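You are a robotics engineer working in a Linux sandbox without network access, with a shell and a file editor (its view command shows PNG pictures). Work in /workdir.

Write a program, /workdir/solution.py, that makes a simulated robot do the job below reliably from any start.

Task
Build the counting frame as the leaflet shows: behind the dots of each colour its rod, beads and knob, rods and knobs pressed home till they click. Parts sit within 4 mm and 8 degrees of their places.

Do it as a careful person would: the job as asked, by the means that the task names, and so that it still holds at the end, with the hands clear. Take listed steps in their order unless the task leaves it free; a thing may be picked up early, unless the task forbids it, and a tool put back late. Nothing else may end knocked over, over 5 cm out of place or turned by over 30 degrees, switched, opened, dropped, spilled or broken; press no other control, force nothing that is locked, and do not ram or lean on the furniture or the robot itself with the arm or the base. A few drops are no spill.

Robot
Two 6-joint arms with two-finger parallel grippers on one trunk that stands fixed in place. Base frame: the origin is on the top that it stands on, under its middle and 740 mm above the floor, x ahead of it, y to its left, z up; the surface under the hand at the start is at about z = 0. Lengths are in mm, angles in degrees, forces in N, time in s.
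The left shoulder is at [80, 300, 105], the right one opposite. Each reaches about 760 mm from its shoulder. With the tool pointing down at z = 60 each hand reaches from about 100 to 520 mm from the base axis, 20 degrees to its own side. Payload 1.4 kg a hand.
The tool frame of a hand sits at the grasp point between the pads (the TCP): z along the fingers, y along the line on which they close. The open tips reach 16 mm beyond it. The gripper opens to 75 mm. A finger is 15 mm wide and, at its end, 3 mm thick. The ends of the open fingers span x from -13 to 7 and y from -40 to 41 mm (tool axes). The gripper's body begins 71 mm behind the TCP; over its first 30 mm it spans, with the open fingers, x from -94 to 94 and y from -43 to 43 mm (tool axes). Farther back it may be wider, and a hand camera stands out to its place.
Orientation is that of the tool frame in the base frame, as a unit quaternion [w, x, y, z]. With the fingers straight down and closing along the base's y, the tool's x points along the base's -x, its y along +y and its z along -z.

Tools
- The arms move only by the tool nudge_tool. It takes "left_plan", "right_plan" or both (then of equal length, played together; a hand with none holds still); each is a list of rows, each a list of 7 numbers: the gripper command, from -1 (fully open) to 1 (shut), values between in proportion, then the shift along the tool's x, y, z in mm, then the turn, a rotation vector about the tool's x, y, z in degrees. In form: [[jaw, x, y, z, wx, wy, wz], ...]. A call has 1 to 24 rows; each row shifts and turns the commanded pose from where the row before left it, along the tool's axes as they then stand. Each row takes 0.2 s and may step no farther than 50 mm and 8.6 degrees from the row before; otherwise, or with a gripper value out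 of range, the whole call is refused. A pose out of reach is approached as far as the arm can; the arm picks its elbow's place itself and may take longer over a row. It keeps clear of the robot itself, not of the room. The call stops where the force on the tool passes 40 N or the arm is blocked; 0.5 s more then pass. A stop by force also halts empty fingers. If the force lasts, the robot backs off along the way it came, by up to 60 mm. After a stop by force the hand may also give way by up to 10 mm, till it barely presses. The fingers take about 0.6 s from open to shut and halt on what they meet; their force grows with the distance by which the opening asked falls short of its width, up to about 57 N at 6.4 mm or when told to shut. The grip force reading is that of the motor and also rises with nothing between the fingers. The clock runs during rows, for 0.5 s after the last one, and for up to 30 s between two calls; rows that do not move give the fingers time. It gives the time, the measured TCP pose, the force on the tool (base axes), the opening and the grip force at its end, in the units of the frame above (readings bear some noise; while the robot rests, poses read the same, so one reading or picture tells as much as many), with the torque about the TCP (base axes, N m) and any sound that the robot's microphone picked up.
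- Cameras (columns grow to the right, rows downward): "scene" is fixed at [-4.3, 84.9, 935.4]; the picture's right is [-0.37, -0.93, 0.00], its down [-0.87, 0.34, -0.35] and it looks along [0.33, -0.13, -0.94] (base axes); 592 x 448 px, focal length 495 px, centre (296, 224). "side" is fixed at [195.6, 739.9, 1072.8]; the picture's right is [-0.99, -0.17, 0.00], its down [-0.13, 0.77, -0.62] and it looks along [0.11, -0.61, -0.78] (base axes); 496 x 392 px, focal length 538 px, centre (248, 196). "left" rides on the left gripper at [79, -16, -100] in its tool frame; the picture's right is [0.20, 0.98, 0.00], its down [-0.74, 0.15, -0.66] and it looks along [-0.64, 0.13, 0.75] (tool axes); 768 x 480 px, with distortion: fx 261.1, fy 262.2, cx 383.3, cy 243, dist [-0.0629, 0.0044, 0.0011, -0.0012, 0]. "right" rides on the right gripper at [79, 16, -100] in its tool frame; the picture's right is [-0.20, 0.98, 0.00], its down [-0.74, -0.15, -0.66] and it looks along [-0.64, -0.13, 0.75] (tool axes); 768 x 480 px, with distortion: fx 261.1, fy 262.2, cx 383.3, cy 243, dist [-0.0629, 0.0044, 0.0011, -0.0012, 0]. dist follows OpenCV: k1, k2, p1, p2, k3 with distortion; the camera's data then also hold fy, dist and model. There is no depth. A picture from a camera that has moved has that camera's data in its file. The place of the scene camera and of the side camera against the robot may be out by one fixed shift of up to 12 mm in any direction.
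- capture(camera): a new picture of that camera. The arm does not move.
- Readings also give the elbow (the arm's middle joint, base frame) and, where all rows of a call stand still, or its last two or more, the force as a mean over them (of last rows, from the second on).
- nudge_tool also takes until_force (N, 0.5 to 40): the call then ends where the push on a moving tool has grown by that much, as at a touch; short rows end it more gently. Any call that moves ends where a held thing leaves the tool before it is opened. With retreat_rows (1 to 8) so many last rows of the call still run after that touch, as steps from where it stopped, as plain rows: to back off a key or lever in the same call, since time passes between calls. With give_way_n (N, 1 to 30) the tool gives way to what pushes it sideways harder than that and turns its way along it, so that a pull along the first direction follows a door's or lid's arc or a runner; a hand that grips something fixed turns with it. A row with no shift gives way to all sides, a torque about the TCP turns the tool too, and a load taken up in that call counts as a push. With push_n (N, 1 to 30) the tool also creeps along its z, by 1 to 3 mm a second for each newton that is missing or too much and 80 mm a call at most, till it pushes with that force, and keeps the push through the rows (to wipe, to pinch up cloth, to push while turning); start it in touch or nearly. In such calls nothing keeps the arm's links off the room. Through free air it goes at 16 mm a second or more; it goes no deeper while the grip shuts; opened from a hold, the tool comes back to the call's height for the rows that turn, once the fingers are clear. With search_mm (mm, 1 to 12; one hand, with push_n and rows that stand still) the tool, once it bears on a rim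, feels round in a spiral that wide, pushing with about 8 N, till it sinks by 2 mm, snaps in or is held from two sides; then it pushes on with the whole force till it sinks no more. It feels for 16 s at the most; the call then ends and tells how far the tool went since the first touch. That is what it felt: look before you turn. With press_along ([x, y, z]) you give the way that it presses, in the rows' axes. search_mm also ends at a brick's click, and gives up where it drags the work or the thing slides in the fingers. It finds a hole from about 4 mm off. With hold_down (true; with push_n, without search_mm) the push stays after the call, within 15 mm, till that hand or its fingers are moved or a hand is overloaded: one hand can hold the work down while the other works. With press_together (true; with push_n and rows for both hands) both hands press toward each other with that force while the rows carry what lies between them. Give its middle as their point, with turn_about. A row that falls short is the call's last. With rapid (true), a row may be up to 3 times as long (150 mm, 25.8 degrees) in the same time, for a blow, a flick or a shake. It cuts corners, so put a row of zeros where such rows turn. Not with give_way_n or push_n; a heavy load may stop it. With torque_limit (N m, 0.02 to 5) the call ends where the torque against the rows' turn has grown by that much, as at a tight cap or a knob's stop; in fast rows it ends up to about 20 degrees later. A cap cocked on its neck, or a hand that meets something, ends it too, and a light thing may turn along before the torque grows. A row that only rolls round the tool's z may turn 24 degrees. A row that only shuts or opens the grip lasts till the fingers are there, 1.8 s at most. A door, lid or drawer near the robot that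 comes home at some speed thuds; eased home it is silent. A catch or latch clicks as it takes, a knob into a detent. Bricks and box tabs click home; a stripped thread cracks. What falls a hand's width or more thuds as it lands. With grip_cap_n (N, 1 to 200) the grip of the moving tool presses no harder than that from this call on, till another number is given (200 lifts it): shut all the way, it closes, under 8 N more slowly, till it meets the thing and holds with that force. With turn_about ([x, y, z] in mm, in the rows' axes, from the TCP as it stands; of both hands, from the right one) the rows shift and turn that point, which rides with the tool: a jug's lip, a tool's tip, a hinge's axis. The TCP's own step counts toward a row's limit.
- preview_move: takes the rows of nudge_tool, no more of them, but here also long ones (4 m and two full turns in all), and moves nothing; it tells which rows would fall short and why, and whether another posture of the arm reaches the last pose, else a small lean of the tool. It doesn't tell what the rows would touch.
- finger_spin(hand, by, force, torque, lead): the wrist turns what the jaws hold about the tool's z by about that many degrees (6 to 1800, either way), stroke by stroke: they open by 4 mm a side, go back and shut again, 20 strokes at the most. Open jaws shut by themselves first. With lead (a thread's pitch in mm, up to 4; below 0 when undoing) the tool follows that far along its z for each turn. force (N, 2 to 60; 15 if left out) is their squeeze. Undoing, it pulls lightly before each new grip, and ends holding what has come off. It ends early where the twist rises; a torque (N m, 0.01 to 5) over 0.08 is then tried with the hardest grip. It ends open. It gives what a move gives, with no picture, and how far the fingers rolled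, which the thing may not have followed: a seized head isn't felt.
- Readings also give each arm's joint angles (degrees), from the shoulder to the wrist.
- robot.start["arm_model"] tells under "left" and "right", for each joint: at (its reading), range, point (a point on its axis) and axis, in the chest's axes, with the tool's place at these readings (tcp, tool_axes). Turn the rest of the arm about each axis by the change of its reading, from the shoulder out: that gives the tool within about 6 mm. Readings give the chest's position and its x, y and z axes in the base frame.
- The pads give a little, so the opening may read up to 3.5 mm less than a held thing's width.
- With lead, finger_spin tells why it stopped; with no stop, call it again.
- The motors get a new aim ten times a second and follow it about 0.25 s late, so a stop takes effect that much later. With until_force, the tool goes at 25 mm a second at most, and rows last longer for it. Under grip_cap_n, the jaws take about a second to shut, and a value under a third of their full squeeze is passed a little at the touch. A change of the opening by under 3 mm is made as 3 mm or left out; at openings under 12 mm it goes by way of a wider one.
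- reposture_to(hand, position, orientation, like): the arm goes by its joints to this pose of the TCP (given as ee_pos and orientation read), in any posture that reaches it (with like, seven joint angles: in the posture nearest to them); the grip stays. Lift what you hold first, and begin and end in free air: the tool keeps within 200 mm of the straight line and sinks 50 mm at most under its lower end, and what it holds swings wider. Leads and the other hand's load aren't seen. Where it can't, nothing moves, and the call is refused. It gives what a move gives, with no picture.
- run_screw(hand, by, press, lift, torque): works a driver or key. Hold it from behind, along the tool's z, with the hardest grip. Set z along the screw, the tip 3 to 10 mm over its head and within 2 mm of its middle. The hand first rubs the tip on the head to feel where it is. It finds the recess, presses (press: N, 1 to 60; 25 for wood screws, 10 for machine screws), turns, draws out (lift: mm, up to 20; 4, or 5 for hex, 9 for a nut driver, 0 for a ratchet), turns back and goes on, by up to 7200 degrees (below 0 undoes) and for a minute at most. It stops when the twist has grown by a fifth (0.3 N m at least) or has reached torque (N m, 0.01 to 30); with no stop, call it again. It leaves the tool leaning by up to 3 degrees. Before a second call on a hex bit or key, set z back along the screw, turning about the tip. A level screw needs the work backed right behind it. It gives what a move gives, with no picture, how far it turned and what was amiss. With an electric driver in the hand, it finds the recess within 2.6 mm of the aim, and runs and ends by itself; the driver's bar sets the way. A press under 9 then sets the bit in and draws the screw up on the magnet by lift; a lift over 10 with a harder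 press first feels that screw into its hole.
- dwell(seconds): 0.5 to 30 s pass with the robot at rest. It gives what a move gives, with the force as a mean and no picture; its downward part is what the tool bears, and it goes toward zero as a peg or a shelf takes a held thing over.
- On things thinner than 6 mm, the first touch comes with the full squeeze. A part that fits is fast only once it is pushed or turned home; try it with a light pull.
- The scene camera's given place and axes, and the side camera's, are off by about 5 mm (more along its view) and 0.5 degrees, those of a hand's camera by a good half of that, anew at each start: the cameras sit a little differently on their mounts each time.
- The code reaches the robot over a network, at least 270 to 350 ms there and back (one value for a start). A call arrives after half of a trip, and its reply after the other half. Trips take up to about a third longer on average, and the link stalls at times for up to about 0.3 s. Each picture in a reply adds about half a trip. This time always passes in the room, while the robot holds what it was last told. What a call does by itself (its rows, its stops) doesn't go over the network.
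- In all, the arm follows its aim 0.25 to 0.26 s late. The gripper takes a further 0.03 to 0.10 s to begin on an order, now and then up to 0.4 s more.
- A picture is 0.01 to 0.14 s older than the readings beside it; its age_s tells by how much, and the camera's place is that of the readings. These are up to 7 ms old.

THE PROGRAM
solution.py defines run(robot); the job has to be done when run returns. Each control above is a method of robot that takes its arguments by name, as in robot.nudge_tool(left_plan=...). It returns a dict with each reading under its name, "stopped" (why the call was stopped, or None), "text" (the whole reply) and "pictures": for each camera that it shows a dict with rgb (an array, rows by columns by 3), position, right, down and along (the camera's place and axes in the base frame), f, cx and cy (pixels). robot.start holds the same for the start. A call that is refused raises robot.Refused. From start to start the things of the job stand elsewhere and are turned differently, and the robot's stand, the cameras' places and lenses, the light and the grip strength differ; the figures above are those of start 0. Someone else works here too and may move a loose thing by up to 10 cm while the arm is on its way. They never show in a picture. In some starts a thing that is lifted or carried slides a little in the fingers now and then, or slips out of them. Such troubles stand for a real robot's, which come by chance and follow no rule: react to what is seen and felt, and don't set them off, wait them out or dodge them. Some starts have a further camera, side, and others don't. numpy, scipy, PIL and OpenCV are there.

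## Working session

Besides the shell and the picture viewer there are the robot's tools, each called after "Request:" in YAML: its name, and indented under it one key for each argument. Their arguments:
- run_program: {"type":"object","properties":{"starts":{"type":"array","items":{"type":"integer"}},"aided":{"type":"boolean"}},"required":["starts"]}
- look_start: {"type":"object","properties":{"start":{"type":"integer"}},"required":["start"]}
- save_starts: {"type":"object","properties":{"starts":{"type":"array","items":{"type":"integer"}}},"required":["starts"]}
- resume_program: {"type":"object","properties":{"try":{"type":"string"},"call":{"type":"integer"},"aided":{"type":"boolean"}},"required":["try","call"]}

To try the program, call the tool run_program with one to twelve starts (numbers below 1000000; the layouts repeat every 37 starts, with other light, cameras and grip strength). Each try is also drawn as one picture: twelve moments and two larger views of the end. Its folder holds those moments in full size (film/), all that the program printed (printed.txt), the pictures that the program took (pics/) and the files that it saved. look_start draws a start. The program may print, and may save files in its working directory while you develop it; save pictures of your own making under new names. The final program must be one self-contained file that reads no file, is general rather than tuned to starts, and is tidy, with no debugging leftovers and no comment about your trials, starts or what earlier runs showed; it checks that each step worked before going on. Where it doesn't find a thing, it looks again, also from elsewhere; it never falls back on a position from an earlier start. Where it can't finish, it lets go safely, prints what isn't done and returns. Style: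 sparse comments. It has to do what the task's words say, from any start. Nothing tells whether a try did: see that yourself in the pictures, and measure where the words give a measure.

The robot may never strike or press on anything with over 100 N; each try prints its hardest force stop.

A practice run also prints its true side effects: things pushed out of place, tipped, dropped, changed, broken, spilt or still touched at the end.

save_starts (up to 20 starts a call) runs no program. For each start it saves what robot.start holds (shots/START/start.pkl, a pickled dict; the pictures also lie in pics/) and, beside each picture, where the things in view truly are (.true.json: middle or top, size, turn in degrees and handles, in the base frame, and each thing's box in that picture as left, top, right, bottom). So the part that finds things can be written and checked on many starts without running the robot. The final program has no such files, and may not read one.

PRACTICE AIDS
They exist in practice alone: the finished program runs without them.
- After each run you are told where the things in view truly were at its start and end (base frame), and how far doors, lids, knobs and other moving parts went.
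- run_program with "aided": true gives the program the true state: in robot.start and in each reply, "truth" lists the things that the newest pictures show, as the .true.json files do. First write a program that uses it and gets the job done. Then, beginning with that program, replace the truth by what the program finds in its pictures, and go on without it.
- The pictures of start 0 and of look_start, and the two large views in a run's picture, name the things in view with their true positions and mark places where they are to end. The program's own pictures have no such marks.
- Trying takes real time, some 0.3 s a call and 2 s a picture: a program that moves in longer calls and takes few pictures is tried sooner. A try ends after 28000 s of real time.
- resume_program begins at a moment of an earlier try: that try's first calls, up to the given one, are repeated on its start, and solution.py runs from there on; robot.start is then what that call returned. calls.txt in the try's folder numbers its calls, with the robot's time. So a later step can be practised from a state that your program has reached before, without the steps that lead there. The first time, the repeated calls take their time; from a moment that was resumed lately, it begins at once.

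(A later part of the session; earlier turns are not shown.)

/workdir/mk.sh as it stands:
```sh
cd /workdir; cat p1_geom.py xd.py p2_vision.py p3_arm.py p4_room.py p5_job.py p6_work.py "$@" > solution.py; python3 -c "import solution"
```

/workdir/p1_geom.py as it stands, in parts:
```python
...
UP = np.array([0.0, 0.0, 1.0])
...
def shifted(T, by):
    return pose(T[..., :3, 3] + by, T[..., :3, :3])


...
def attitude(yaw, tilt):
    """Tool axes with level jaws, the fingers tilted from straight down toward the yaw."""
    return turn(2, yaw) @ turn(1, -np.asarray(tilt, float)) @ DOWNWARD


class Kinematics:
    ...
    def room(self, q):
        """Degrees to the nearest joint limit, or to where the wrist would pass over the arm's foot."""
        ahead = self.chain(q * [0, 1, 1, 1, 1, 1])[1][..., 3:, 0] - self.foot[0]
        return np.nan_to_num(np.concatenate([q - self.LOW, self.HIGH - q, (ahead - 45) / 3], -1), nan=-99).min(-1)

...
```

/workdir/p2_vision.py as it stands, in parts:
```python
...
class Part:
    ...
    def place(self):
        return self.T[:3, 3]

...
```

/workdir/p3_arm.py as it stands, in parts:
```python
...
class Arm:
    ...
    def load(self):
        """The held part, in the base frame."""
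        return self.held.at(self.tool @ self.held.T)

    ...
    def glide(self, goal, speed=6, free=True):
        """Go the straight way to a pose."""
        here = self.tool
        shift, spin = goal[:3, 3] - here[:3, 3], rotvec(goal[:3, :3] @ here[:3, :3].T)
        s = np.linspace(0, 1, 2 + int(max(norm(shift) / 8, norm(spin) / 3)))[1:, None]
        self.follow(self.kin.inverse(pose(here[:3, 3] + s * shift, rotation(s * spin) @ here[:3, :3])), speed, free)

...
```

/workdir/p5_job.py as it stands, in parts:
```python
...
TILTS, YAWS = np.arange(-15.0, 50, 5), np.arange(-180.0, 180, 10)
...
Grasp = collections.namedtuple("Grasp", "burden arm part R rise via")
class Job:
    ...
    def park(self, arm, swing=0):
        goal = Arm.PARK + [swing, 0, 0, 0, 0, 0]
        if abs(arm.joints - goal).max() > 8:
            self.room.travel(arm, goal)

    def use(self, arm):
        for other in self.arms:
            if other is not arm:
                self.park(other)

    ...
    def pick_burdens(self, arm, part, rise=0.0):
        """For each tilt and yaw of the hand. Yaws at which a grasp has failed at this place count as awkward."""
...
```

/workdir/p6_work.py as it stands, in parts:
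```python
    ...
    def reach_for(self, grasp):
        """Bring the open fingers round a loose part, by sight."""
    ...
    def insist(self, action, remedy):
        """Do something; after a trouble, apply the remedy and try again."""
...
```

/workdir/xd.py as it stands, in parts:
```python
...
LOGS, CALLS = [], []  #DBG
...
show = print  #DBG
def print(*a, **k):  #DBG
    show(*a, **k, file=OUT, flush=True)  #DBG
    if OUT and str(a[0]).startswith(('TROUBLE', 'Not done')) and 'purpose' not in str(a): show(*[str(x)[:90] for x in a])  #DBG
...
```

```bash
cd /workdir && cat xg.py && cat p5_job.py && cat t52.py && ls runs | tail -20
```

```text
def run(robot):
    job = Job(robot)
    rng = np.random.default_rng(int(abs(robot.start['left_ee_pos'][0]) * 10))
    data = []
    try:
        job.insist(job.fold_arms, lambda: None)
        job.insist(job.find_site, lambda: None)
        job.insist(job.survey, job.find_board)
    except Trouble as t:
        show(t); return
    beads = [p for p in job.room.loose if p.kind == 'bead']
    plan = []
    for part in beads:
        best = min(((job.pick_burdens(arm, part) + ((TILTS[:, None] - 15) / 6) ** 2, arm) for arm in job.arms), key=lambda o: o[0].min())
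        i, j = np.unravel_index(best[0].argmin(), best[0].shape)
        if best[0].min() < 40: plan.append(Grasp(best[0].min(), best[1], part, attitude(YAWS[j], TILTS[i]), 0.0, None))
    first = int(rng.integers(5))
    for g in sorted(plan, key=lambda g: g.arm.side):
        arm, part = g.arm, g.part
        try:
            job.use(arm); job.reach_for(g)
            rec = []
            pol = 'ABCDE'[(len(data) + first) % 5]
            for k in range(26):
                seq = []
                def grip(*a, **k):
                    t, n = arm.reply['time_s'], len(CALLS)
                    arm.grip(*a, **k)
                    seq.append((a[0], arm.width, arm.reply[arm.side + '_grasp_force'], arm.reply['time_s'] - t, len(CALLS) - n))
                def ladder(caps, limit, rows):
                    for cap in caps:
                        grip(0, rows, grip_cap_n=cap)
                        if arm.width < limit: break
                if pol == 'A': ladder([1.3, 2, 2.6], 41.4, 8)
                if pol == 'B': grip(44.3, 2, grip_cap_n=1.3); ladder([1.3, 2], 42.3, 5)
                if pol == 'C': grip(44.3, 2, grip_cap_n=1.3); grip(40.3, 5, grip_cap_n=1.3)
                if pol == 'D': ladder([1, 1.5, 2], 42.3, 5)
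                if pol == 'E': grip(48.5, 2, grip_cap_n=1.3); ladder([1.3, 2], 42.3, 5)
                rec.append(seq)
                arm.grip(57, 1)
                if sum(min(x[1] for x in s) < 35 for s in rec) > 1: break
            data.append((pol + part.name, part.place, arm.side, rec))
            m = min(x[1] for s in rec for x in s)
            if m < 35: show(pol, part.colour[0], np.round(part.place[:2]).astype(int), m, end='; ')
            arm.glide(shifted(arm.tool, 40 * UP))
        except Trouble as t:
            show('T', str(t)[:30], end='; ')
    pickle.dump(data, open('grips.pkl', 'wb'))
    for arm in job.arms:
        with contextlib.suppress(Trouble): job.park(arm)


# ---------------------------------------------------------------- the job

OPENING = {"rod": 34.0, "bead": 57.0, "knob": 44.0}
RELEASE = {"rod": 30.0, "bead": 53.0, "knob": 40.0}
# Caps on the grip force for a bead, which is soft and dents; they are tried in turn till the pads have sunk in.
SQUEEZES = (1.3, 1.3, 1.3, 1.3, 1.6, 1.6, 2)
# Where the middle of a part is to lie in the hand, and how near the fingers must come to that (tool axes).
IN_HAND = {"bead": np.array([-1, 0, 5]), "knob": np.array([-1.5, 0, 7])}
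LEEWAY = {"rod": [2.5, 0.9, 3], "bead": [3, 1.8, 2.5], "knob": [2, 1.1, 2]}
TILTS, YAWS = np.arange(-15.0, 50, 5), np.arange(-180.0, 180, 10)
BEST_TILT = {"rod": (18, 12), "bead": (15, 6), "knob": (10, 12)}
LEAN = {"rod": 7.0, "bead": 0.0, "knob": -9.0}
OVER_RIM = 13.0
# Where else the way in is sought, one try after another (along and across the camera's view).
SWEEP = np.array([[0, 0, 0], [0, 0, 0], [4, 0, 0], [-4, 0, 0], [0, 1.6, 0], [0, -1.6, 0], [8, 0, 0], [-8, 0, 0]])
TRIES = 7


def leaflet_steps():
    """Each part at its seat in the board's frame, in the leaflet's order."""
    rods = [Part("rod", c, pose(socket(c) - HOLE_DEPTH * UP)) for c in COLOURS[::-1]]
    beads = [Part("bead", c, pose(socket(c) + (i + 0.5) * BEAD_HEIGHT * UP)) for c in COLOURS for i in range(beads_for(c))]
    knobs = [Part("knob", c, pose(rod_top(c) + (KNOB_RADIUS - PEG_LENGTH) * UP)) for c in COLOURS]
    return rods + beads + knobs


def rod_top(colour):
    return socket(colour) + (rod_length(colour) - HOLE_DEPTH) * UP


def entry(step):
    """Where a part's lower end first meets what takes it, in the board's frame."""
    return socket(step.colour) if step.kind == "rod" else rod_top(step.colour)


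def grip_height(part):
    return max(rod_length(part.colour) - 50, 47) if part.kind == "rod" else 0


def full_depth(step, held):
    """How far a part is taken down from its entry. A bead is let go where the rod's top comes near the palm."""
    depth = entry(step)[2] - step.tip[2]
    if step.kind != "bead":
        return depth
    return min(depth - 2, (54 + held.place[2]) / abs(held.T[2, 2]) + step.below)


def backed(T, back, up):
    """These tool poses, drawn back toward the camera's side and raised."""
    return shifted(T, back * unit(T[..., :3, 0] * [1, 1, 0]) + up * UP)


def grasp_of(part, R, rise=0.0):
    return pose(apply(part.T, grip_height(part) * UP) + rise * UP - R @ IN_HAND.get(part.kind, 0 * UP), R)


# via: a spot where the part is set down to be taken anew. rise: how much higher than usual it is gripped.
Grasp = collections.namedtuple("Grasp", "burden arm part R rise via")


class Job:
    def __init__(self, robot):
        robot = Spy(robot)  #DBG
        self.robot = robot
        self.arms = [Arm(robot, side) for side in ("left", "right")]
        self.room, self.steps = Room(self.arms), leaflet_steps()
        self.cameras = [name for name in robot.start["pictures"] if name not in ("left", "right")]
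        self.camera_shift = {name: np.zeros(3) for name in self.cameras}
        self.site, self.sightings, self.failed = None, [], []

    # ------------------------------------------------------------ finding things

    def overview(self, camera):
        view = View(self.robot.capture(camera=camera)["pictures"][camera])
        view.T = shifted(view.T, self.camera_shift[camera])
        LOG(view, camera)  #DBG
        globe = unit(lattice((1, 1), (1, 1), (1, 1)))
        return view.hide([ball[:3] + ball[3] * globe for arm in self.arms for ball in arm.balls(arm.joints)], 0)

    def park(self, arm, swing=0):
        goal = Arm.PARK + [swing, 0, 0, 0, 0, 0]
        if abs(arm.joints - goal).max() > 8:
            self.room.travel(arm, goal)

    def use(self, arm):
        for other in self.arms:
            if other is not arm:
                self.park(other)

    def fold_arms(self):
        for arm in self.arms:
            here = arm.tool
            outward = here[:3, 3] - arm.kin.foot
            arm.glide(pose(here[:3, 3] * [1, 1, 0] - 50 * unit(outward * [1, 1, 0]) + 260 * UP,
                           attitude(heading(outward), 30)), 20)
            arm.follow([np.r_[arm.joints[0], Arm.PARK[1:]]])
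            arm.follow([Arm.PARK])

    def set_board(self, T):
        self.site, self.room.board = T, on_table(T)
        corners = apply(T, lattice((145, 145), (55, 55), (0, 1)))
        self.room.back = max(self.room.back, corners[:, 0].max() + 10)

    def board_outline(self, eye):
        return board_outline(eye, self.room.fitted)

    def board_views(self):
        """Pictures that may show the board: with the arms parked, swung aside, and looking at its last place."""
        for swing in (0, 35, 60):
            for arm in self.arms:
                self.park(arm, swing)
            yield from map(self.overview, self.cameras)
            yield from (arm.look() for arm in self.arms if swing)
        for arm in self.arms if self.site is not None else []:
            yield from self.looks(arm, [self.site[:3, 3]], (330, 480), 0.75, 2)

    def looks(self, arm, points, reach, steep, count, level=False):
        """Pictures of these points by a hand's camera, from so many sides."""
        self.use(arm)
        for q in self.room.varied(self.room.lookouts(arm, points, reach, steep, level), count):
            self.room.travel(arm, q)
            yield arm.look()

    def find_board(self):
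        """Returns the view that showed it."""
        headings = np.arange(0, 360, 2.0) if self.site is None else heading(self.site[:3, 0]) + np.arange(-50, 50, 2.0)
        for view in self.board_views():
            fit = spot_board(view, self.room.fitted, headings)
            if fit:
                print('  board', fit.found, fit.seen, self.site is not None and twist(inv(self.room.board) @ fit.T))  #DBG
                if self.site is None or norm(twist(inv(self.site) @ fit.T) * [1, 1, 0, 0, 0, 2.5]) > 8:
                    self.set_board(on_table(fit.T))
                return view
        raise Trouble("the board is not to be seen")

    def calibrate(self, low):
        """Look at the board from several postures to learn how far the arms' readings are off."""
        board = self.room.board
        ends = apply(board, [socket("red"), socket("blue")]) if not low else apply(board, [[-50, 0, 36], [50, 0, 36]])
        self.sightings.append([])
        for arm in self.arms[::-1 if low else 1]:
            views = []
            for view in self.looks(arm, ends, (130, 330) if low else (200, 450), 0.62, 5, low):
                views.append(view)
                fit = view.search(self.board_outline, board, [15] * 3 + [5] * 3, view.swung(board, 9, 0.9, 3), 4)
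                if fit.share > 0.75:
                    self.sightings[-1].append((arm, arm.read + arm.play, fit))
            print(arm.side, len(views), len(self.sightings[-1]), end=' ')  #DBG
            if views and not low:
                arm.find_fingers(views)
        if len(self.sightings[-1]) < 3:
            self.sightings.pop()
            raise Trouble("the hands' cameras do not find the board")
        board = fit_errors(self.arms, self.sightings)
        print('board', twist(inv(self.room.board) @ board)[[0, 1, 5]], 'res', np.array([norm(twist(inv(a.kin.forward(q + a.bend(q)) @ a.lens() @ f.X) @ board)[:3]) for g in self.sightings for a, q, f in g]))  #DBG
        self.set_board(board)

    def overviews(self):
        """Pictures by the fixed cameras, whose places are put right by the board on the first time."""
        views = []
        for arm in self.arms:
            self.park(arm)
        for camera in self.cameras:
            view = self.overview(camera)
            if not self.room.trays and not self.camera_shift[camera].any():
                fit = spot_board(view, self.room.fitted)
                if fit and norm(self.room.board[:3, 3] - fit.T[:3, 3]) < 30:
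                    self.camera_shift[camera] = self.room.board[:3, 3] - fit.T[:3, 3]
                    view.T = shifted(view.T, self.camera_shift[camera])
                    if camera == self.cameras[0]:
                        self.room.right = spot_wall(view, self.room.board)
            views.append(view)
        return views

    def survey(self):
        """Find every loose part, by the fixed cameras and by both hands' cameras."""
        room, sightings = self.room, []
        for _ in range(3):
            views = self.overviews()
            for arm, side in zip(self.arms, (1, -1)):
                middle = np.array([330, max(room.board[1, 3] + side * 260, room.right + 130), 30])
                views += self.looks(arm, middle + [[-110, 0, 0], [130, 0, 40]], (250, 420), 0.7, 3)
            for view in views[len(self.cameras):]: LOG(view, 'survey')  #DBG
            sightings += [sighting for view in views for sighting in spot_parts(view.without(room.built()), room.board, bool(room.fitted))]
            self.take_stock(sightings)
            if len(room.trays) < 2:
                self.find_trays(views)
            if len(room.loose) + len(room.fitted) == len(self.steps):
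                break

    def find_trays(self, views):
        room = self.room
        groups = [[p.place for p in room.loose if (p.place[1] - room.board[1, 3]) * side > 0] for side in (1, -1)]
        fits = [spot_tray(views, np.mean(group, 0)) for group in groups if group]
        room.trays = max(room.trays, [on_table(fit.T) for fit in fits if fit], key=len)
        print('trays', [fit and (fit.found, round(fit.share, 2), fit.T[:2, 3]) for fit in fits])  #DBG

    def take_stock(self, sightings):
        """Keep the best supported sightings, as many of each sort as the leaflet still needs."""
        room, votes, bores = self.room, {}, {}
        for rating, part, signs in sorted(sightings, key=lambda sighting: -sighting[0]):
            same = next((p for p in votes if p.name == part.name and norm(p.place - part.place) < 20), part)
            votes[same], bores[same] = votes.get(same, 0) + rating ** 2, bores.get(same, 0) + signs
        for part, signs in bores.items():
            part.tipped = BORES[signs.argmax()] if signs.max() > 1.25 * signs[BORES[:, 2] > 0.95].max() else None
        room.loose = []
        for step in self.steps[len(room.fitted):]:
            left = max([room.board[1, 3]] + [part.place[1] for part in room.loose])
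            fits = [p for p in votes if p.name == step.name and p.place[1] < room.left
                    and all(norm(p.place - o.place) > 24 for o in room.loose)]
            if fits:
                stray = (lambda p: p.place[1] > left + 50) if step.kind == "knob" else (lambda p: False)
                room.loose.append(max(fits, key=lambda p: votes[p] * (0.2 if stray(p) else 1)))
        if not room.fitted:
            places = np.array([part.place for part in room.loose] + [room.board[:3, 3]])
            room.floor, room.back = 24.0, max(room.back, places[:, 0].max() + 35)
            room.right = min(room.right, places[:, 1].min() - 45)
            if len(room.loose) == len(self.steps):
                room.left = places[:, 1].max() + 85
        holes = sorted((part.place * [1, 1, 0] for part in room.loose if part.kind == "rod"), key=lambda place: place[1])
        if holes:
            room.rack = max(room.rack, string(holes[0], holes[-1], RACK_HALF, 8), key=len)
        print('stock', len(room.loose), [(p.name, p.place, p.tipped) for p in room.loose if p.tipped is not None or p.place[2] > 40], [(p.name, round(float(votes[p]), 1)) for p in room.loose if votes[p] < 1], 'rest', [(p.name, round(float(v), 1)) for p, v in votes.items() if p not in room.loose and v > .3], np.array([room.left, room.right, room.back]))  #DBG

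    # ------------------------------------------------------------ choosing grasps

    def pick_burdens(self, arm, part, rise=0.0):
        """For each tilt and yaw of the hand. Yaws at which a grasp has failed at this place count as awkward."""
        grasps = grasp_of(part, attitude(YAWS, TILTS[:, None]), rise).reshape(-1, 4, 4)
        away = backed(grasps, 45, 25) if part.kind == "rod" else backed(grasps, 10, 50)
        runs = np.stack([away, shifted(grasps, 30 * UP), grasps], 1)
        burdens = self.room.burden(arm, runs, OPENING[part.kind], skip=[part])
        if part.kind != "rod":
            burdens += 2 * np.maximum(self.room.hidden(arm, away, part), self.room.hidden(arm, grasps, part))
        burdens = burdens.reshape(len(TILTS), -1)
        for grasp in self.failed:
            if norm(grasp.part.place - part.place) < 20 and grasp.rise == rise:
                burdens += 30 * (abs(turn(2, YAWS)[:, :, 1] @ grasp.R[:, 1]) > 0.88)
        return burdens

    def placing(self, arm, held, step):
        """The easiest way to fit a held part: burden, yaw of the hand, and how far to go down from the entry."""
        entries = pose(apply(self.room.board, entry(step)), turn(2, YAWS))
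        hold = pose(held.below * UP) @ inv(held.T)
        column = [part for part in self.room.fitted if part.colour == step.colour]
        full, lean, ways = full_depth(step, held), LEAN[step.kind], []
        for depth in [full] + [full - less for less in (12, 24, 36) if step.kind == "bead" and full - less > 22]:
            stages = [pose(14 * UP, turn(1, lean)), pose(0 * UP, turn(1, lean)) if lean else pose(-depth / 2 * UP), pose(-depth * UP)]
            runs = entries[:, None] @ np.array(stages) @ hold
            burdens = self.room.burden(arm, runs, RELEASE[step.kind], held, column, 25 * bool(lean)) + (full - depth) / 4
            ways.append((burdens.min(), YAWS[burdens.argmin()], depth))
            if burdens.min() < 8:
                break
        return min(ways, key=lambda way: way[0])

    def choose(self, step):
        """The easiest grasp for a step."""
        def best(arm, part, onward, via=None, rise=0.0):
            total = self.pick_burdens(arm, part, rise) + onward[:, None]
            i, j = np.unravel_index(total.argmin(), total.shape)
            return Grasp(total[i, j], arm, part, attitude(YAWS[j], TILTS[i]), rise, via)

        holds = [step.at(inv(grasp_of(step.at(np.eye(4)), attitude(0, tilt)))) for tilt in TILTS]
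        usual, scope = BEST_TILT[step.kind]
        placing = {}
        for arm in self.arms:
            burdens = np.array([self.placing(arm, held, step)[0] if tilt > 0 else np.inf for held, tilt in zip(holds, TILTS)])
            if step.kind == "rod":
                # A rod may lean in the rack, and then sits in the hand at the next tilt.
                burdens = np.minimum(maximum_filter1d(burdens, 3), burdens + 25)
            placing[arm] = burdens + ((TILTS - usual) / scope) ** 2
        parts = [part for part in self.room.loose if part.name == step.name and part.tipped is None]
        options = [best(arm, part, placing[arm]) for arm in self.arms for part in parts]
        if options and step.kind != "rod" and min(option.burden for option in options) > 30:
            onward = {spot: min(best(arm, spot, placing[arm]).burden for arm in self.arms) + 12 for spot in self.room.spots(step)}
            for arm in self.arms:
                costs = {spot: cost + self.pick_burdens(arm, spot).min(1) for spot, cost in onward.items() if cost < 60}
                for spot in sorted(costs, key=lambda spot: costs[spot].min())[:2]:
                    options += [best(arm, part, costs[spot] + rise, spot, rise) for part in parts for rise in (0.0, OVER_RIM)]
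        grasp = min(options, key=lambda option: option.burden, default=None)
        if grasp is None or np.isinf(grasp.burden):
            raise Trouble("no %s is %s" % (step.name, "within reach" if parts else "to be seen"))
        return grasp
import sys,glob,re
for run in sys.argv[1:]:
  for f in sorted(glob.glob(f'runs/{int(run):03d}_start*/debug.txt')):
    out=[]
    for b in open(f).read().split('\n== ')[1:]:
        c=re.findall(r'  cap (\S+) .* w (\S+) g (\S+)',b)
        if c: out.append(b.split()[2][0]+':'+'>'.join('%s/%s'%(w,g) for _,w,g in c))
    print(f.split('start')[1].split('/')[0],*out)
043_start30
043_start4
043_start7
044_start0
044_start15
044_start19
044_start26
044_start30
044_start9
045_start10
045_start12
045_start14
045_start16
045_start20
045_start26
046_start12
047_start12
047_start14
047_start16
047_start26
```

```bash
cd /workdir && cat t61.py; python3 t61.py 41 42 43 44 2>&1 | tail -40
```

```text
import pickle,glob,numpy as np,collections
n=0;chg=[];rows=[]
for f in sorted(glob.glob('runs/0[34]*/calls.pkl')):
    if int(f[5:8]) not in (38,39,40,41,42,43,44): continue
    C=pickle.load(open(f,'rb'))
    for i,c in enumerate(C):
        if c[2]==44.3 and C[i+1][2]==0:
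            seq=[];j=i+1
            while j<len(C) and C[j][1]==c[1] and C[j][2]==0: seq.append((C[j][3],C[j][4],bool(C[j][7])));j+=1
            rows.append((c[3],c[4],C[i+1][0]-c[0],seq,f[5:16]))
print(len(rows))
for r in rows[:14]: print('%.1f/%.1f dt %.1f'%r[:3],' '.join('%.1f/%.1f%s'%(w,g,'*'*s) for w,g,s in r[3][:14]))
print()
for r in rows:
    w=np.array([x[0] for x in r[3]])
    if len(w)>1 and w.min()>25 and np.ptp(w)>1.6: print(r[4],'%.1f/%.1f dt %.1f'%r[:3],' '.join('%.1f/%.1f%s'%(w,g,'*'*s) for w,g,s in r[3][:12]))
044_start0/ 43.8/0.9 dt 1.9 39.8/2.1 39.8/1.8 39.8/2.1 55.8/0.1
044_start0/ 44.7/0.9 dt 2.0 40.9/1.1 40.9/1.3 55.9/0.1
044_start0/ 44.2/0.7 dt 2.0 40.4/1.6 40.4/1.2 56.2/0.1
044_start0/ 43.6/0.0 dt 2.0 39.9/2.5 40.2/3.9 40.4/4.0 56.1/0.1*
044_start0/ 44.1/0.2 dt 2.0 40.5/1.9 40.5/1.6 40.5/2.0 55.8/0.1*
044_start15 44.1/1.4 dt 2.3 40.3/1.7 40.3/1.2 40.3/1.5 56.3/0.1
044_start15 44.5/0.8 dt 2.0 39.1/2.7 39.1/2.7 56.0/0.1*
044_start15 43.9/0.0 dt 2.2 40.3/2.1 40.3/2.3 40.3/2.0 56.3/0.0*
044_start15 42.8/1.8 dt 1.9 40.0/2.6 40.0/2.8 40.1/3.5 56.2/0.1*
044_start15 44.1/0.1 dt 2.3 40.3/1.2 40.3/1.4 40.3/1.3 56.3/0.0*
044_start15 44.3/0.4 dt 2.2 39.2/2.1 39.2/2.4 39.2/2.5 56.2/0.0*
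044_start15 44.3/0.0 dt 2.0 40.5/0.8 40.5/1.9 40.5/1.9 25.7/0.0*
044_start19 44.2/1.1 dt 1.9 38.9/3.5 38.6/2.6 38.6/2.9 56.6/0.1
044_start19 44.4/1.3 dt 2.5 38.9/3.1 35.0/5.9 35.0/6.0 35.0/6.1 35.0/5.9 35.0/5.8 35.0/6.0 35.0/5.8 35.0/5.7 37.4/6.3 36.7/2.1
044_start19 44.4/1.0 dt 1.8 40.6/1.1 40.6/1.3 56.6/0.1
044_start19 43.9/0.9 dt 2.1 38.9/2.3 38.9/2.5 38.9/2.6 55.9/0.1*
044_start19 44.4/0.3 dt 1.8 40.6/1.5 40.6/1.0 40.6/1.2 40.6/2.0 40.6/1.7 40.6/1.4 40.6/1.5 40.6/1.2 38.6/2.1 38.6/1.7 38.6/1.5
044_start19 43.7/0.0 dt 2.1 39.6/1.6 39.6/2.0 39.6/1.7 56.6/0.1
044_start19 44.2/0.3 dt 1.8 40.3/1.6 40.3/1.0 40.3/0.6 56.4/0.1*
044_start19 44.4/0.9 dt 1.9 39.4/2.5 39.1/2.3 56.2/0.0*
044_start26 44.4/0.6 dt 1.9 40.9/1.2 40.9/1.4 40.9/1.1 55.6/0.0*
044_start26 43.8/1.8 dt 2.1 38.8/2.3 38.8/2.9 56.7/0.1
044_start26 42.3/1.1 dt 2.4 38.1/3.3 38.1/4.3 38.1/2.8 56.0/0.1*
044_start26 43.8/0.2 dt 1.9 38.1/3.0 38.1/2.8 38.1/3.8 56.3/0.0*
044_start26 43.8/0.5 dt 2.6 39.9/0.3 36.4/3.8 36.4/4.1 36.4/3.9 36.4/3.8 36.4/3.8 36.4/3.7 36.4/4.2 37.1/3.4 37.1/3.0
044_start26 43.8/0.7 dt 1.9 39.9/2.2 39.9/1.7 39.9/2.3 55.6/0.1*
044_start26 44.8/1.3 dt 2.5 38.1/5.2 31.8/5.1 56.0/0.0*
044_start30 44.1/0.2 dt 2.2 39.5/2.6 39.5/3.0 39.5/3.0 56.2/0.1
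044_start30 44.1/0.7 dt 2.0 38.8/3.7 38.8/3.8 55.9/0.0*
044_start30 43.7/0.2 dt 2.3 38.8/3.6 38.8/3.4 38.8/2.4 56.6/0.1*
044_start30 43.7/0.7 dt 2.8 39.1/14.9 34.6/6.3 34.2/6.0 34.2/5.9 34.2/6.0 34.2/6.3 34.2/5.9 34.2/5.9 34.2/6.0 36.1/1.4 36.1/1.7
044_start30 44.1/0.1 dt 2.3 38.8/2.3 38.8/2.0 38.8/2.8 55.9/0.0*
044_start30 44.1/1.4 dt 2.3 39.5/3.2 39.5/2.7 39.5/2.3 56.6/0.0*
044_start30 44.5/1.0 dt 1.8 39.5/2.3 39.5/2.6 39.5/2.7 56.2/0.1*
044_start9/ 43.7/0.6 dt 2.2 40.0/2.1 40.0/1.6 39.8/1.4 55.9/0.1*
044_start9/ 43.7/1.3 dt 2.1 38.5/2.8 38.5/3.0 38.5/3.3 56.4/0.1
044_start9/ 44.2/0.2 dt 1.9 39.3/2.8 39.3/1.9 39.3/2.4 56.2/0.0*
044_start9/ 43.9/1.1 dt 2.1 39.0/2.1 39.0/2.1 39.0/2.3 56.2/0.1*
044_start9/ 44.2/0.1 dt 2.2 40.6/1.3 40.6/1.1 40.6/1.4 56.4/0.1*
044_start9/ 44.2/0.9 dt 1.9 39.0/3.3 39.0/2.9 56.2/0.1
```

```bash
cd /workdir && cat > xg3.py <<'EOF'

def run(robot):
    job = Job(robot)
    data = []
    try:
        job.insist(job.fold_arms, lambda: None)
        job.insist(job.find_site, lambda: None)
        job.insist(job.survey, job.find_board)
    except Trouble as t:
        show(t); return
    beads = [p for p in job.room.loose if p.kind == 'bead']
    plan = []
    for part in beads:
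        best = min(((job.pick_burdens(arm, part) + ((TILTS[:, None] - 15) / 6) ** 2, arm) for arm in job.arms), key=lambda o: o[0].min())
        i, j = np.unravel_index(best[0].argmin(), best[0].shape)
        if best[0].min() < 40: plan.append(Grasp(best[0].min(), best[1], part, attitude(YAWS[j], TILTS[i]), 0.0, None))
    for g in sorted(plan, key=lambda g: g.arm.side):
        arm, part = g.arm, g.part
        try:
            job.use(arm); job.reach_for(g)
            rec = []
            for k in range(36):
                seq = []
                def grip(*a, **k):
                    t, n = arm.reply['time_s'], len(CALLS)
                    arm.grip(*a, **k)
                    seq.append((a[0], arm.width, arm.reply[arm.side + '_grasp_force'], arm.reply['time_s'] - t, len(CALLS) - n))
                cap = (1.0, 1.15, 1.3)[(k + len(data)) % 3]
                grip(0, 5, grip_cap_n=cap)
                grip(0, 4)
                rec.append((cap, seq))
                arm.grip(57, 1)
                if sum(min(x[1] for x in s) < 35 for _, s in rec) > 1: break
            data.append((part.name, part.place, arm.side, rec))
            m = min((x[1], c) for c, s in rec for x in s)
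            if m[0] < 35.5: show(part.colour[0], np.round(part.place[:2]).astype(int), m, end='; ')
            arm.glide(shifted(arm.tool, 40 * UP))
        except Trouble as t:
            show('T', str(t)[:30], end='; ')
    pickle.dump(data, open('grips.pkl', 'wb'))
    for arm in job.arms:
        with contextlib.suppress(Trouble): job.park(arm)
EOF
sh mk.sh xg3.py
```

```text
(no output)
```

Request:
run_program:
  starts: [12,14,16,19,26,30]
  aided: true

```text
start 12: the program ran to its end; ended at 2348 s after 1161 calls; force stops 0; side effects: count bead blue3 broken; picture: runs/048_start12/film.png
truly, at the start (base frame, mm): counting frame base middle [268.0, -151.0, 18.0], turned -159.0 degrees; red dough bead middle [314.0, 146.0, 22.0], turned 96.0 degrees; yellow dough bead middle [271.0, -346.0, 22.0], turned 133.0 degrees; yellow dough bead middle [169.0, 128.0, 22.0], turned -76.0 degrees; green dough bead middle [243.0, 134.0, 22.0], turned -170.0 degrees; green dough bead middle [389.0, 152.0, 22.0], turned -29.0 degrees; green dough bead middle [270.0, -425.0, 22.0], turned 102.0 degrees; blue dough bead middle [174.0, 45.0, 22.0], turned -123.0 degrees; blue dough bead middle [252.0, 51.0, 22.0], turned 18.0 degrees; blue dough bead middle [395.0, 71.0, 22.0], turned 159.0 degrees; blue dough bead middle [322.0, 63.0, 22.0], turned -60.0 degrees; red rod middle [479.0, -423.0, 43.0], turned -94.0 degrees; red knob middle [342.0, -431.0, 20.0], turned -94.0 degrees; yellow rod middle [485.0, -327.0, 60.0], turned -94.0 degrees; yellow knob middle [413.0, -355.0, 20.0], turned -94.0 degrees; green rod middle [476.0, -471.0, 77.0], turned -94.0 degrees
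truly, at the end (base frame, mm): counting frame base middle [268.0, -151.0, 18.0], turned -159.0 degrees; red dough bead middle [314.0, 145.0, 22.0], turned 96.0 degrees; yellow dough bead middle [270.0, -349.0, 22.0], turned 135.0 degrees; yellow dough bead middle [171.0, 128.0, 22.0], turned -65.0 degrees; green dough bead middle [242.0, 135.0, 22.0], turned -171.0 degrees; green dough bead middle [387.0, 154.0, 22.0], turned -33.0 degrees; green dough bead middle [270.0, -423.0, 22.0], turned 105.0 degrees; blue dough bead middle [176.0, 44.0, 22.0], turned -114.0 degrees; blue dough bead middle [253.0, 51.0, 22.0], turned 13.0 degrees; blue dough bead middle [395.0, 71.0, 22.0], turned 158.0 degrees; blue dough bead middle [321.0, 65.0, 22.0], turned -55.0 degrees; red rod middle [479.0, -423.0, 43.0], turned -94.0 degrees; red knob middle [342.0, -431.0, 20.0], turned -94.0 degrees; yellow rod middle [485.0, -327.0, 60.0], turned -94.0 degrees; yellow knob middle [413.0, -355.0, 20.0], turned -94.0 degrees; green rod middle [476.0, -471.0, 77.0], turned -94.0 degrees
b [400  67] (29.4, 1.15);

start 14: the program ran to its end; ended at 2314 s after 1135 calls; force stops 0; side effects: count bead green3 broken; picture: runs/048_start14/film.png
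truly, at the start (base frame, mm): counting frame base middle [273.0, -15.0, 18.0], turned -169.0 degrees; red dough bead middle [387.0, 297.0, 22.0], turned 90.0 degrees; yellow dough bead middle [212.0, -287.0, 22.0], turned 137.0 degrees; yellow dough bead middle [241.0, 295.0, 22.0], turned -82.0 degrees; green dough bead middle [315.0, 293.0, 22.0], turned -176.0 degrees; green dough bead middle [462.0, 294.0, 22.0], turned -35.0 degrees; green dough bead middle [216.0, -366.0, 22.0], turned 106.0 degrees; blue dough bead middle [237.0, 213.0, 22.0], turned -129.0 degrees; blue dough bead middle [315.0, 210.0, 22.0], turned 12.0 degrees; blue dough bead middle [459.0, 213.0, 22.0], turned 153.0 degrees; blue dough bead middle [385.0, 214.0, 22.0], turned -66.0 degrees; red rod middle [425.0, -353.0, 43.0], turned -90.0 degrees; red knob middle [288.0, -368.0, 20.0], turned -90.0 degrees; yellow rod middle [425.0, -257.0, 60.0], turned -90.0 degrees; yellow knob middle [355.0, -288.0, 20.0], turned -90.0 degrees; green rod middle [425.0, -399.0, 77.0], turned -90.0 degrees
truly, at the end (base frame, mm): counting frame base middle [273.0, -15.0, 18.0], turned -169.0 degrees; red dough bead middle [388.0, 296.0, 22.0], turned 89.0 degrees; yellow dough bead middle [212.0, -288.0, 22.0], turned 135.0 degrees; yellow dough bead middle [240.0, 294.0, 22.0], turned -74.0 degrees; green dough bead middle [315.0, 292.0, 22.0], turned -165.0 degrees; green dough bead middle [464.0, 296.0, 22.0], turned -44.0 degrees; green dough bead middle [217.0, -368.0, 22.0], turned 105.0 degrees; blue dough bead middle [236.0, 210.0, 22.0], turned -128.0 degrees; blue dough bead middle [315.0, 212.0, 22.0], turned 6.0 degrees; blue dough bead middle [458.0, 212.0, 22.0], turned 155.0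 degrees; blue dough bead middle [386.0, 215.0, 22.0], turned -55.0 degrees; red rod middle [425.0, -353.0, 43.0], turned -90.0 degrees; red knob middle [288.0, -368.0, 20.0], turned -90.0 degrees; yellow rod middle [425.0, -257.0, 60.0], turned -90.0 degrees; yellow knob middle [355.0, -288.0, 20.0], turned -90.0 degrees; green rod middle [425.0, -401.0, 77.0], turned -90.0 degrees
g [ 219 -371] (32.8, 1.0);

start 16: the program ran to its end; ended at 2236 s after 1140 calls; force stops 0; side effects: count bead blue2 broken; picture: runs/048_start16/film.png
truly, at the start (base frame, mm): counting frame base middle [226.0, -38.0, 18.0], turned -22.0 degrees; red dough bead middle [359.0, 271.0, 22.0], turned 80.0 degrees; yellow dough bead middle [182.0, -288.0, 22.0], turned 139.0 degrees; yellow dough bead middle [214.0, 294.0, 22.0], turned -92.0 degrees; green dough bead middle [286.0, 279.0, 22.0], turned 174.0 degrees; green dough bead middle [432.0, 255.0, 22.0], turned -45.0 degrees; green dough bead middle [189.0, -367.0, 22.0], turned 108.0 degrees; blue dough bead middle [196.0, 214.0, 22.0], turned -139.0 degrees; blue dough bead middle [272.0, 197.0, 22.0], turned 2.0 degrees; blue dough bead middle [415.0, 176.0, 22.0], turned 143.0 degrees; blue dough bead middle [343.0, 189.0, 22.0], turned -76.0 degrees; red rod middle [397.0, -344.0, 43.0], turned -88.0 degrees; red knob middle [261.0, -365.0, 20.0], turned -88.0 degrees; yellow rod middle [394.0, -248.0, 60.0], turned -88.0 degrees; yellow knob middle [325.0, -283.0, 20.0], turned -88.0 degrees; green rod middle [399.0, -392.0, 77.0], turned -88.0 degrees
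truly, at the end (base frame, mm): counting frame base middle [226.0, -38.0, 18.0], turned -22.0 degrees; red dough bead middle [359.0, 269.0, 22.0], turned 80.0 degrees; yellow dough bead middle [182.0, -288.0, 22.0], turned 134.0 degrees; yellow dough bead middle [214.0, 295.0, 22.0], turned -85.0 degrees; green dough bead middle [287.0, 281.0, 22.0], turned 169.0 degrees; green dough bead middle [432.0, 253.0, 22.0], turned -55.0 degrees; green dough bead middle [188.0, -366.0, 22.0], turned 105.0 degrees; blue dough bead middle [196.0, 216.0, 22.0], turned -145.0 degrees; blue dough bead middle [272.0, 197.0, 22.0], turned 3.0 degrees; blue dough bead middle [415.0, 177.0, 22.0], turned 145.0 degrees; blue dough bead middle [343.0, 190.0, 22.0], turned -73.0 degrees; red rod middle [397.0, -344.0, 43.0], turned -88.0 degrees; red knob middle [261.0, -365.0, 20.0], turned -88.0 degrees; yellow rod middle [394.0, -248.0, 60.0], turned -88.0 degrees; yellow knob middle [325.0, -283.0, 20.0], turned -88.0 degrees; green rod middle [399.0, -392.0, 77.0], turned -88.0 degrees
b [260 198] (33.1, 1.15);

start 19: the program ran to its end; ended at 2445 s after 1220 calls; force stops 0; side effects: none; picture: runs/048_start19/film.png
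truly, at the start (base frame, mm): counting frame base middle [365.0, -32.0, 18.0], turned -102.0 degrees; red dough bead middle [415.0, 289.0, 22.0], turned 90.0 degrees; yellow dough bead middle [253.0, -277.0, 22.0], turned 137.0 degrees; yellow dough bead middle [268.0, 287.0, 22.0], turned -82.0 degrees; green dough bead middle [342.0, 285.0, 22.0], turned -176.0 degrees; green dough bead middle [490.0, 286.0, 22.0], turned -35.0 degrees; green dough bead middle [257.0, -356.0, 22.0], turned 106.0 degrees; blue dough bead middle [264.0, 204.0, 22.0], turned -129.0 degrees; blue dough bead middle [343.0, 202.0, 22.0], turned 12.0 degrees; blue dough bead middle [487.0, 205.0, 22.0], turned 153.0 degrees; blue dough bead middle [413.0, 206.0, 22.0], turned -66.0 degrees; red rod middle [465.0, -342.0, 43.0], turned -90.0 degrees; red knob middle [328.0, -357.0, 20.0], turned -90.0 degrees; yellow rod middle [466.0, -246.0, 60.0], turned -90.0 degrees; yellow knob middle [396.0, -278.0, 20.0], turned -90.0 degrees; green knob middle [331.0, -280.0, 20.0], turned -90.0 degrees
truly, at the end (base frame, mm): counting frame base middle [365.0, -32.0, 18.0], turned -102.0 degrees; red dough bead middle [400.0, 266.0, 22.0], turned 96.0 degrees; yellow dough bead middle [253.0, -277.0, 22.0], turned 129.0 degrees; yellow dough bead middle [268.0, 289.0, 22.0], turned -76.0 degrees; green dough bead middle [343.0, 284.0, 22.0], turned -166.0 degrees; green dough bead middle [491.0, 290.0, 22.0], turned -45.0 degrees; green dough bead middle [257.0, -354.0, 22.0], turned 94.0 degrees; blue dough bead middle [266.0, 206.0, 22.0], turned -125.0 degrees; blue dough bead middle [344.0, 202.0, 22.0], turned 18.0 degrees; blue dough bead middle [485.0, 202.0, 22.0], turned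 155.0 degrees; blue dough bead middle [415.0, 210.0, 22.0], turned -56.0 degrees; red rod middle [465.0, -342.0, 43.0], turned -90.0 degrees; red knob middle [328.0, -357.0, 20.0], turned -90.0 degrees; yellow rod middle [466.0, -246.0, 60.0], turned -90.0 degrees; yellow knob middle [396.0, -278.0, 20.0], turned -90.0 degrees; green rod middle [465.0, -390.0, 77.0], turned -90.0 degrees
b [274 204] (33.6, 1.15);

start 26: the program ran to its end; ended at 2487 s after 1216 calls; force stops 0; side effects: none; picture: runs/048_start26/film.png
truly, at the start (base frame, mm): counting frame base middle [245.0, -51.0, 18.0], turned -135.0 degrees; red dough bead middle [334.0, 279.0, 22.0], turned 96.0 degrees; yellow dough bead middle [275.0, -265.0, 22.0], turned 137.0 degrees; yellow dough bead middle [188.0, 263.0, 22.0], turned -76.0 degrees; green dough bead middle [262.0, 268.0, 22.0], turned -170.0 degrees; green dough bead middle [409.0, 284.0, 22.0], turned -29.0 degrees; green dough bead middle [279.0, -344.0, 22.0], turned 106.0 degrees; blue dough bead middle [192.0, 180.0, 22.0], turned -123.0 degrees; blue dough bead middle [270.0, 185.0, 22.0], turned 18.0 degrees; blue dough bead middle [413.0, 202.0, 22.0], turned 159.0 degrees; blue dough bead middle [340.0, 196.0, 22.0], turned -60.0 degrees; red rod middle [488.0, -329.0, 43.0], turned -90.0 degrees; red knob middle [351.0, -345.0, 20.0], turned -90.0 degrees; yellow rod middle [488.0, -233.0, 60.0], turned -90.0 degrees; yellow knob middle [418.0, -265.0, 20.0], turned -90.0 degrees; green knob middle [353.0, -268.0, 20.0], turned -90.0 degrees
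truly, at the end (base frame, mm): counting frame base middle [245.0, -51.0, 18.0], turned -135.0 degrees; red dough bead middle [334.0, 278.0, 22.0], turned 106.0 degrees; yellow dough bead middle [275.0, -264.0, 22.0], turned 142.0 degrees; yellow dough bead middle [187.0, 264.0, 22.0], turned -84.0 degrees; green dough bead middle [262.0, 269.0, 22.0], turned -164.0 degrees; green dough bead middle [408.0, 285.0, 22.0], turned -30.0 degrees; green dough bead middle [280.0, -344.0, 22.0], turned 95.0 degrees; blue dough bead middle [192.0, 181.0, 22.0], turned -120.0 degrees; blue dough bead middle [268.0, 184.0, 22.0], turned 16.0 degrees; blue dough bead middle [413.0, 205.0, 22.0], turned 156.0 degrees; blue dough bead middle [340.0, 198.0, 22.0], turned -64.0 degrees; red rod middle [488.0, -329.0, 43.0], turned -90.0 degrees; red knob middle [351.0, -345.0, 20.0], turned -90.0 degrees; yellow rod middle [488.0, -233.0, 60.0], turned -90.0 degrees; yellow knob middle [418.0, -265.0, 20.0], turned -90.0 degrees; green rod middle [488.0, -377.0, 77.0], turned -90.0 degrees

start 30: the program ran to its end; ended at 2440 s after 1225 calls; force stops 0; side effects: none; picture: runs/048_start30/film.png
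truly, at the start (base frame, mm): counting frame base middle [252.0, -143.0, 18.0], turned -91.0 degrees; red dough bead middle [315.0, 166.0, 22.0], turned 91.0 degrees; yellow dough bead middle [220.0, -374.0, 22.0], turned 138.0 degrees; yellow dough bead middle [168.0, 162.0, 22.0], turned -81.0 degrees; green dough bead middle [242.0, 161.0, 22.0], turned -175.0 degrees; green dough bead middle [390.0, 164.0, 22.0], turned -34.0 degrees; green dough bead middle [226.0, -452.0, 22.0], turned 107.0 degrees; blue dough bead middle [165.0, 79.0, 22.0], turned -128.0 degrees; blue dough bead middle [244.0, 78.0, 22.0], turned 13.0 degrees; blue dough bead middle [388.0, 83.0, 22.0], turned 154.0 degrees; blue dough bead middle [314.0, 83.0, 22.0], turned -65.0 degrees; red rod middle [434.0, -432.0, 43.0], turned -89.0 degrees; red knob middle [297.0, -452.0, 20.0], turned -89.0 degrees; yellow rod middle [432.0, -336.0, 60.0], turned -89.0 degrees; yellow knob middle [362.0, -370.0, 20.0], turned -89.0 degrees; green rod middle [435.0, -480.0, 77.0], turned -89.0 degrees
truly, at the end (base frame, mm): counting frame base middle [252.0, -143.0, 18.0], turned -91.0 degrees; red dough bead middle [315.0, 164.0, 22.0], turned 91.0 degrees; yellow dough bead middle [220.0, -373.0, 22.0], turned 131.0 degrees; yellow dough bead middle [169.0, 163.0, 22.0], turned -85.0 degrees; green dough bead middle [244.0, 161.0, 22.0], turned -164.0 degrees; green dough bead middle [390.0, 162.0, 22.0], turned -35.0 degrees; green dough bead middle [227.0, -452.0, 22.0], turned 97.0 degrees; blue dough bead middle [165.0, 76.0, 22.0], turned -134.0 degrees; blue dough bead middle [255.0, 106.0, 22.0], turned 5.0 degrees; blue dough bead middle [388.0, 80.0, 22.0], turned 147.0 degrees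; blue dough bead middle [315.0, 82.0, 22.0], turned -58.0 degrees; red rod middle [434.0, -433.0, 43.0], turned -89.0 degrees; red knob middle [297.0, -452.0, 20.0], turned -89.0 degrees; yellow rod middle [432.0, -337.0, 60.0], turned -89.0 degrees; yellow knob middle [362.0, -370.0, 20.0], turned -89.0 degrees; green rod middle [435.0, -481.0, 77.0], turned -89.0 degrees
g [238 159] (35.3, 1.3);
```

```bash
cd /workdir && cat > t62.py <<'EOF'
import pickle,glob,numpy as np,collections,sys
S=collections.defaultdict(list)
for f in sorted(glob.glob('runs/%03d*/grips.pkl'%int(sys.argv[1]))):
    for name,place,side,rec in pickle.load(open(f,'rb')):
        for k,(cap,seq) in enumerate(rec):
            S[cap].append((f[9:16],name,side,k,seq))
bins=[0,35,36,37,38,39,40,41,42,43,44,100]
for cap in sorted(S):
    L=S[cap]
    print(cap,len(L))
    for i in (0,1):
        print('   call',i,np.histogram([x[4][i][1] for x in L],bins)[0])
    dt=np.array([x[4][0][3] for x in L]); print('   dt',np.percentile(dt,[1,10,50,90,99]))
    for x in L:
        s=x[4]
        if min(y[1] for y in s)<36.5 or max(y[2] for y in s)>7: print('      ',x[:4],' '.join('%.1f/%.1f dt %.1f n%d;'%y[1:] for y in s))
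EOF
python3 t62.py 48
```

```text
1.0 693
   call 0 [  0   2   3   5  12  33  62 224 166  46 140]
   call 1 [  2   1   2   5  14  38  70 220 170  38 133]
   dt [2.5 2.6 2.8 3.  3.4]
       ('start12', 'blue bead', 'left', 10) 36.3/0.5 dt 3.2 n1; 34.0/2.0 dt 1.7 n1;
       ('start14', 'green bead', 'right', 3) 35.9/6.8 dt 3.2 n1; 32.8/4.6 dt 2.5 n1;
       ('start19', 'green bead', 'left', 24) 35.8/4.3 dt 3.4 n1; 35.8/5.2 dt 1.6 n1;
1.15 692
   call 0 [  0   2   3  16  15  50  83 211 166  36 110]
   call 1 [  3   0   3  14  18  47  89 217 162  37 102]
   dt [2.5   2.6   2.8   3.09  3.409]
       ('start12', 'blue bead', 'left', 8) 36.3/16.0 dt 3.4 n1; 29.4/17.1 dt 2.4 n1;
       ('start16', 'blue bead', 'left', 7) 35.1/5.8 dt 3.3 n1; 33.1/9.6 dt 2.3 n1;
       ('start19', 'blue bead', 'left', 29) 37.2/8.4 dt 3.6 n1; 33.6/5.0 dt 1.6 n1;
       ('start30', 'green bead', 'right', 17) 35.7/2.0 dt 3.2 n1; 36.9/6.4 dt 1.6 n1;
1.3 692
   call 0 [  1   2   8  28  17  58 100 210 148  29  91]
   call 1 [  2   2   9  28  18  57 103 207 147  32  87]
   dt [2.6   2.6   2.8   3.1   3.509]
       ('start12', 'green bead', 'left', 2) 38.0/10.0 dt 3.2 n1; 36.6/4.2 dt 1.6 n1;
       ('start12', 'blue bead', 'left', 9) 35.0/0.8 dt 3.3 n1; 35.0/0.3 dt 1.6 n1;
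       ('start14', 'green bead', 'right', 5) 33.5/4.6 dt 3.6 n1; 33.5/3.9 dt 1.6 n1;
       ('start16', 'blue bead', 'left', 2) 36.7/18.5 dt 3.1 n1; 34.7/5.7 dt 1.6 n1;
       ('start19', 'yellow bead', 'right', 30) 37.7/8.6 dt 3.3 n1; 36.7/4.0 dt 1.6 n1;
       ('start26', 'green bead', 'right', 29) 36.8/3.3 dt 3.4 n1; 36.4/3.5 dt 1.7 n1;
       ('start30', 'green bead', 'left', 18) 35.3/9.2 dt 3.2 n1; 35.3/5.7 dt 1.7 n1;
       ('start30', 'green bead', 'right', 24) 40.7/17.3 dt 3.2 n1; 38.0/4.2 dt 1.6 n1;
```

```bash
cd /workdir && cat > t63.py <<'EOF'
import pickle,glob,numpy as np,collections,sys
for run in (45,46,47):
    S=collections.defaultdict(list)
    for f in sorted(glob.glob('runs/%03d*/grips.pkl'%run)):
        for name,place,side,rec in pickle.load(open(f,'rb')):
            for seq in rec:
                for i,s in enumerate(seq): S[name[0],i,s[0]].append(s[1:])
    print(run)
    for k in sorted(S):
        A=np.array(S[k]); print('  ',k,len(A),'w',np.percentile(A[:,0],[0,2,10,50,90,100]).round(1),'g',np.percentile(A[:,1],[10,50,90,98,100]).round(1),'dt',np.percentile(A[:,2],[50,100]).round(1),'n>1',(A[:,3]>1).sum())
EOF
python3 t63.py
```

```text
45
   ('P', 0, 44.3) 198 w [43.8 43.9 44.1 44.5 44.8 44.9] g [0.  0.1 0.2 0.9 1.4] dt [1.4 6.5] n>1 0
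   ('P', 1, 39.3) 198 w [37.4 37.5 38.4 39.5 40.2 40.6] g [0.  0.7 2.4 3.4 5.5] dt [2.2 6.7] n>1 43
   ('P', 2, 39.3) 66 w [37.4 37.5 38.4 39.4 39.8 40.6] g [0.1 1.2 2.4 3.5 4.2] dt [1.5 1.9] n>1 0
   ('Q', 0, 44.3) 270 w [42.  42.1 42.5 44.1 44.9 45.1] g [0.  0.4 1.3 1.8 5.6] dt [1.8 3.9] n>1 3
   ('Q', 1, 39.0) 270 w [37.1 37.4 37.8 39.5 44.1 44.9] g [0.6 1.5 2.7 3.4 4.9] dt [2.  4.4] n>1 74
   ('Q', 2, 39.0) 90 w [37.4 37.4 38.1 40.  44.1 44.9] g [0.7 1.4 2.7 3.2 4.8] dt [1.5 1.6] n>1 0
   ('R', 0, 44.3) 378 w [42.1 43.5 43.6 44.1 45.  45.6] g [0.  0.1 0.5 1.2 1.9] dt [1.8 2.5] n>1 0
   ('R', 1, 39.5) 378 w [37.8 37.8 38.1 39.5 40.6 45.2] g [0.1 0.9 3.3 4.  4.5] dt [2.1 9.2] n>1 89
   ('R', 2, 39.5) 126 w [37.8 37.8 38.1 39.5 40.5 41. ] g [0.1 1.1 3.6 4.  4.3] dt [1.4 2.3] n>1 1
   ('S', 0, 44.3) 108 w [43.8 43.8 43.9 44.5 44.8 44.9] g [0.  0.  0.2 1.  1.1] dt [1.4 2.4] n>1 0
   ('S', 1, 37.5) 108 w [35.7 35.7 36.  37.4 38.  38.8] g [0.1 1.1 3.3 4.8 5.8] dt [2.3 6.7] n>1 34
   ('S', 2, 37.5) 36 w [36.  36.  36.2 37.4 38.  38.1] g [0.4 1.1 3.9 5.7 5.8] dt [1.4 2.2] n>1 1
46
47
   ('S', 0, 46.5) 110 w [45.8 45.8 46.  46.5 46.9 47.2] g [0.  0.1 0.1 0.2 0.2] dt [1.5 2.2] n>1 0
   ('S', 1, 43.5) 110 w [41.3 42.9 43.2 43.6 43.9 44.8] g [0.  0.1 0.8 1.5 1.7] dt [1.3 1.8] n>1 0
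   ('S', 2, 40.5) 110 w [38.3 38.6 39.2 40.4 40.9 41.3] g [ 0.   0.4  2.4  3.4 12.6] dt [1.3 3.2] n>1 22
   ('S', 3, 37.5) 110 w [32.  35.5 35.9 37.  37.6 38. ] g [ 0.5  2.1  4.1  6.4 19.9] dt [2.3 3.9] n>1 64
   ('S', 4, 37.5) 22 w [35.6 35.7 35.9 36.9 37.4 38.6] g [0.6 2.6 4.5 6.3 7.6] dt [1.5 2.2] n>1 1
   ('U', 0, 48.5) 160 w [47.9 47.9 48.2 48.6 49.  49.1] g [0.  0.  0.1 0.1 0.2] dt [1.5 2.4] n>1 0
   ('U', 1, 45.5) 160 w [44.9 45.1 45.2 45.6 45.9 46. ] g [0.  0.1 0.1 0.2 0.2] dt [1.2 1.9] n>1 0
   ('U', 2, 42.5) 160 w [40.6 40.6 41.  42.5 42.9 43.8] g [0.  0.1 1.6 3.  3.4] dt [1.3 3.1] n>1 27
   ('U', 3, 39.5) 160 w [32.8 37.5 37.8 38.8 39.8 40.6] g [ 0.7  2.   3.3  4.2 13.7] dt [1.8 3.2] n>1 65
   ('U', 4, 39.5) 32 w [37.8 37.8 38.1 38.8 39.9 40.2] g [1.1 2.  2.8 3.3 3.6] dt [1.5 2.7] n>1 1
   ('V', 0, 47.5) 120 w [46.9 46.9 47.2 47.6 48.  48. ] g [0.  0.1 0.1 0.2 0.2] dt [1.5 2.2] n>1 0
   ('V', 1, 44.5) 120 w [43.9 44.1 44.2 44.5 44.9 45.1] g [0.  0.1 0.8 1.4 1.7] dt [1.3 1.8] n>1 0
   ('V', 2, 41.5) 120 w [39.4 39.8 40.2 41.1 41.7 42.1] g [0.  1.  2.  2.4 5.6] dt [1.4 3. ] n>1 42
   ('V', 3, 38.5) 120 w [32.8 36.3 37.1 38.1 38.6 39. ] g [ 0.8  2.6  3.8 19.5 42.6] dt [2.3 3.9] n>1 62
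   ('V', 4, 38.5) 24 w [37.4 37.4 37.6 38.  38.6 38.6] g [1.2 2.8 4.  4.7 4.7] dt [1.5 1.7] n>1 0
```

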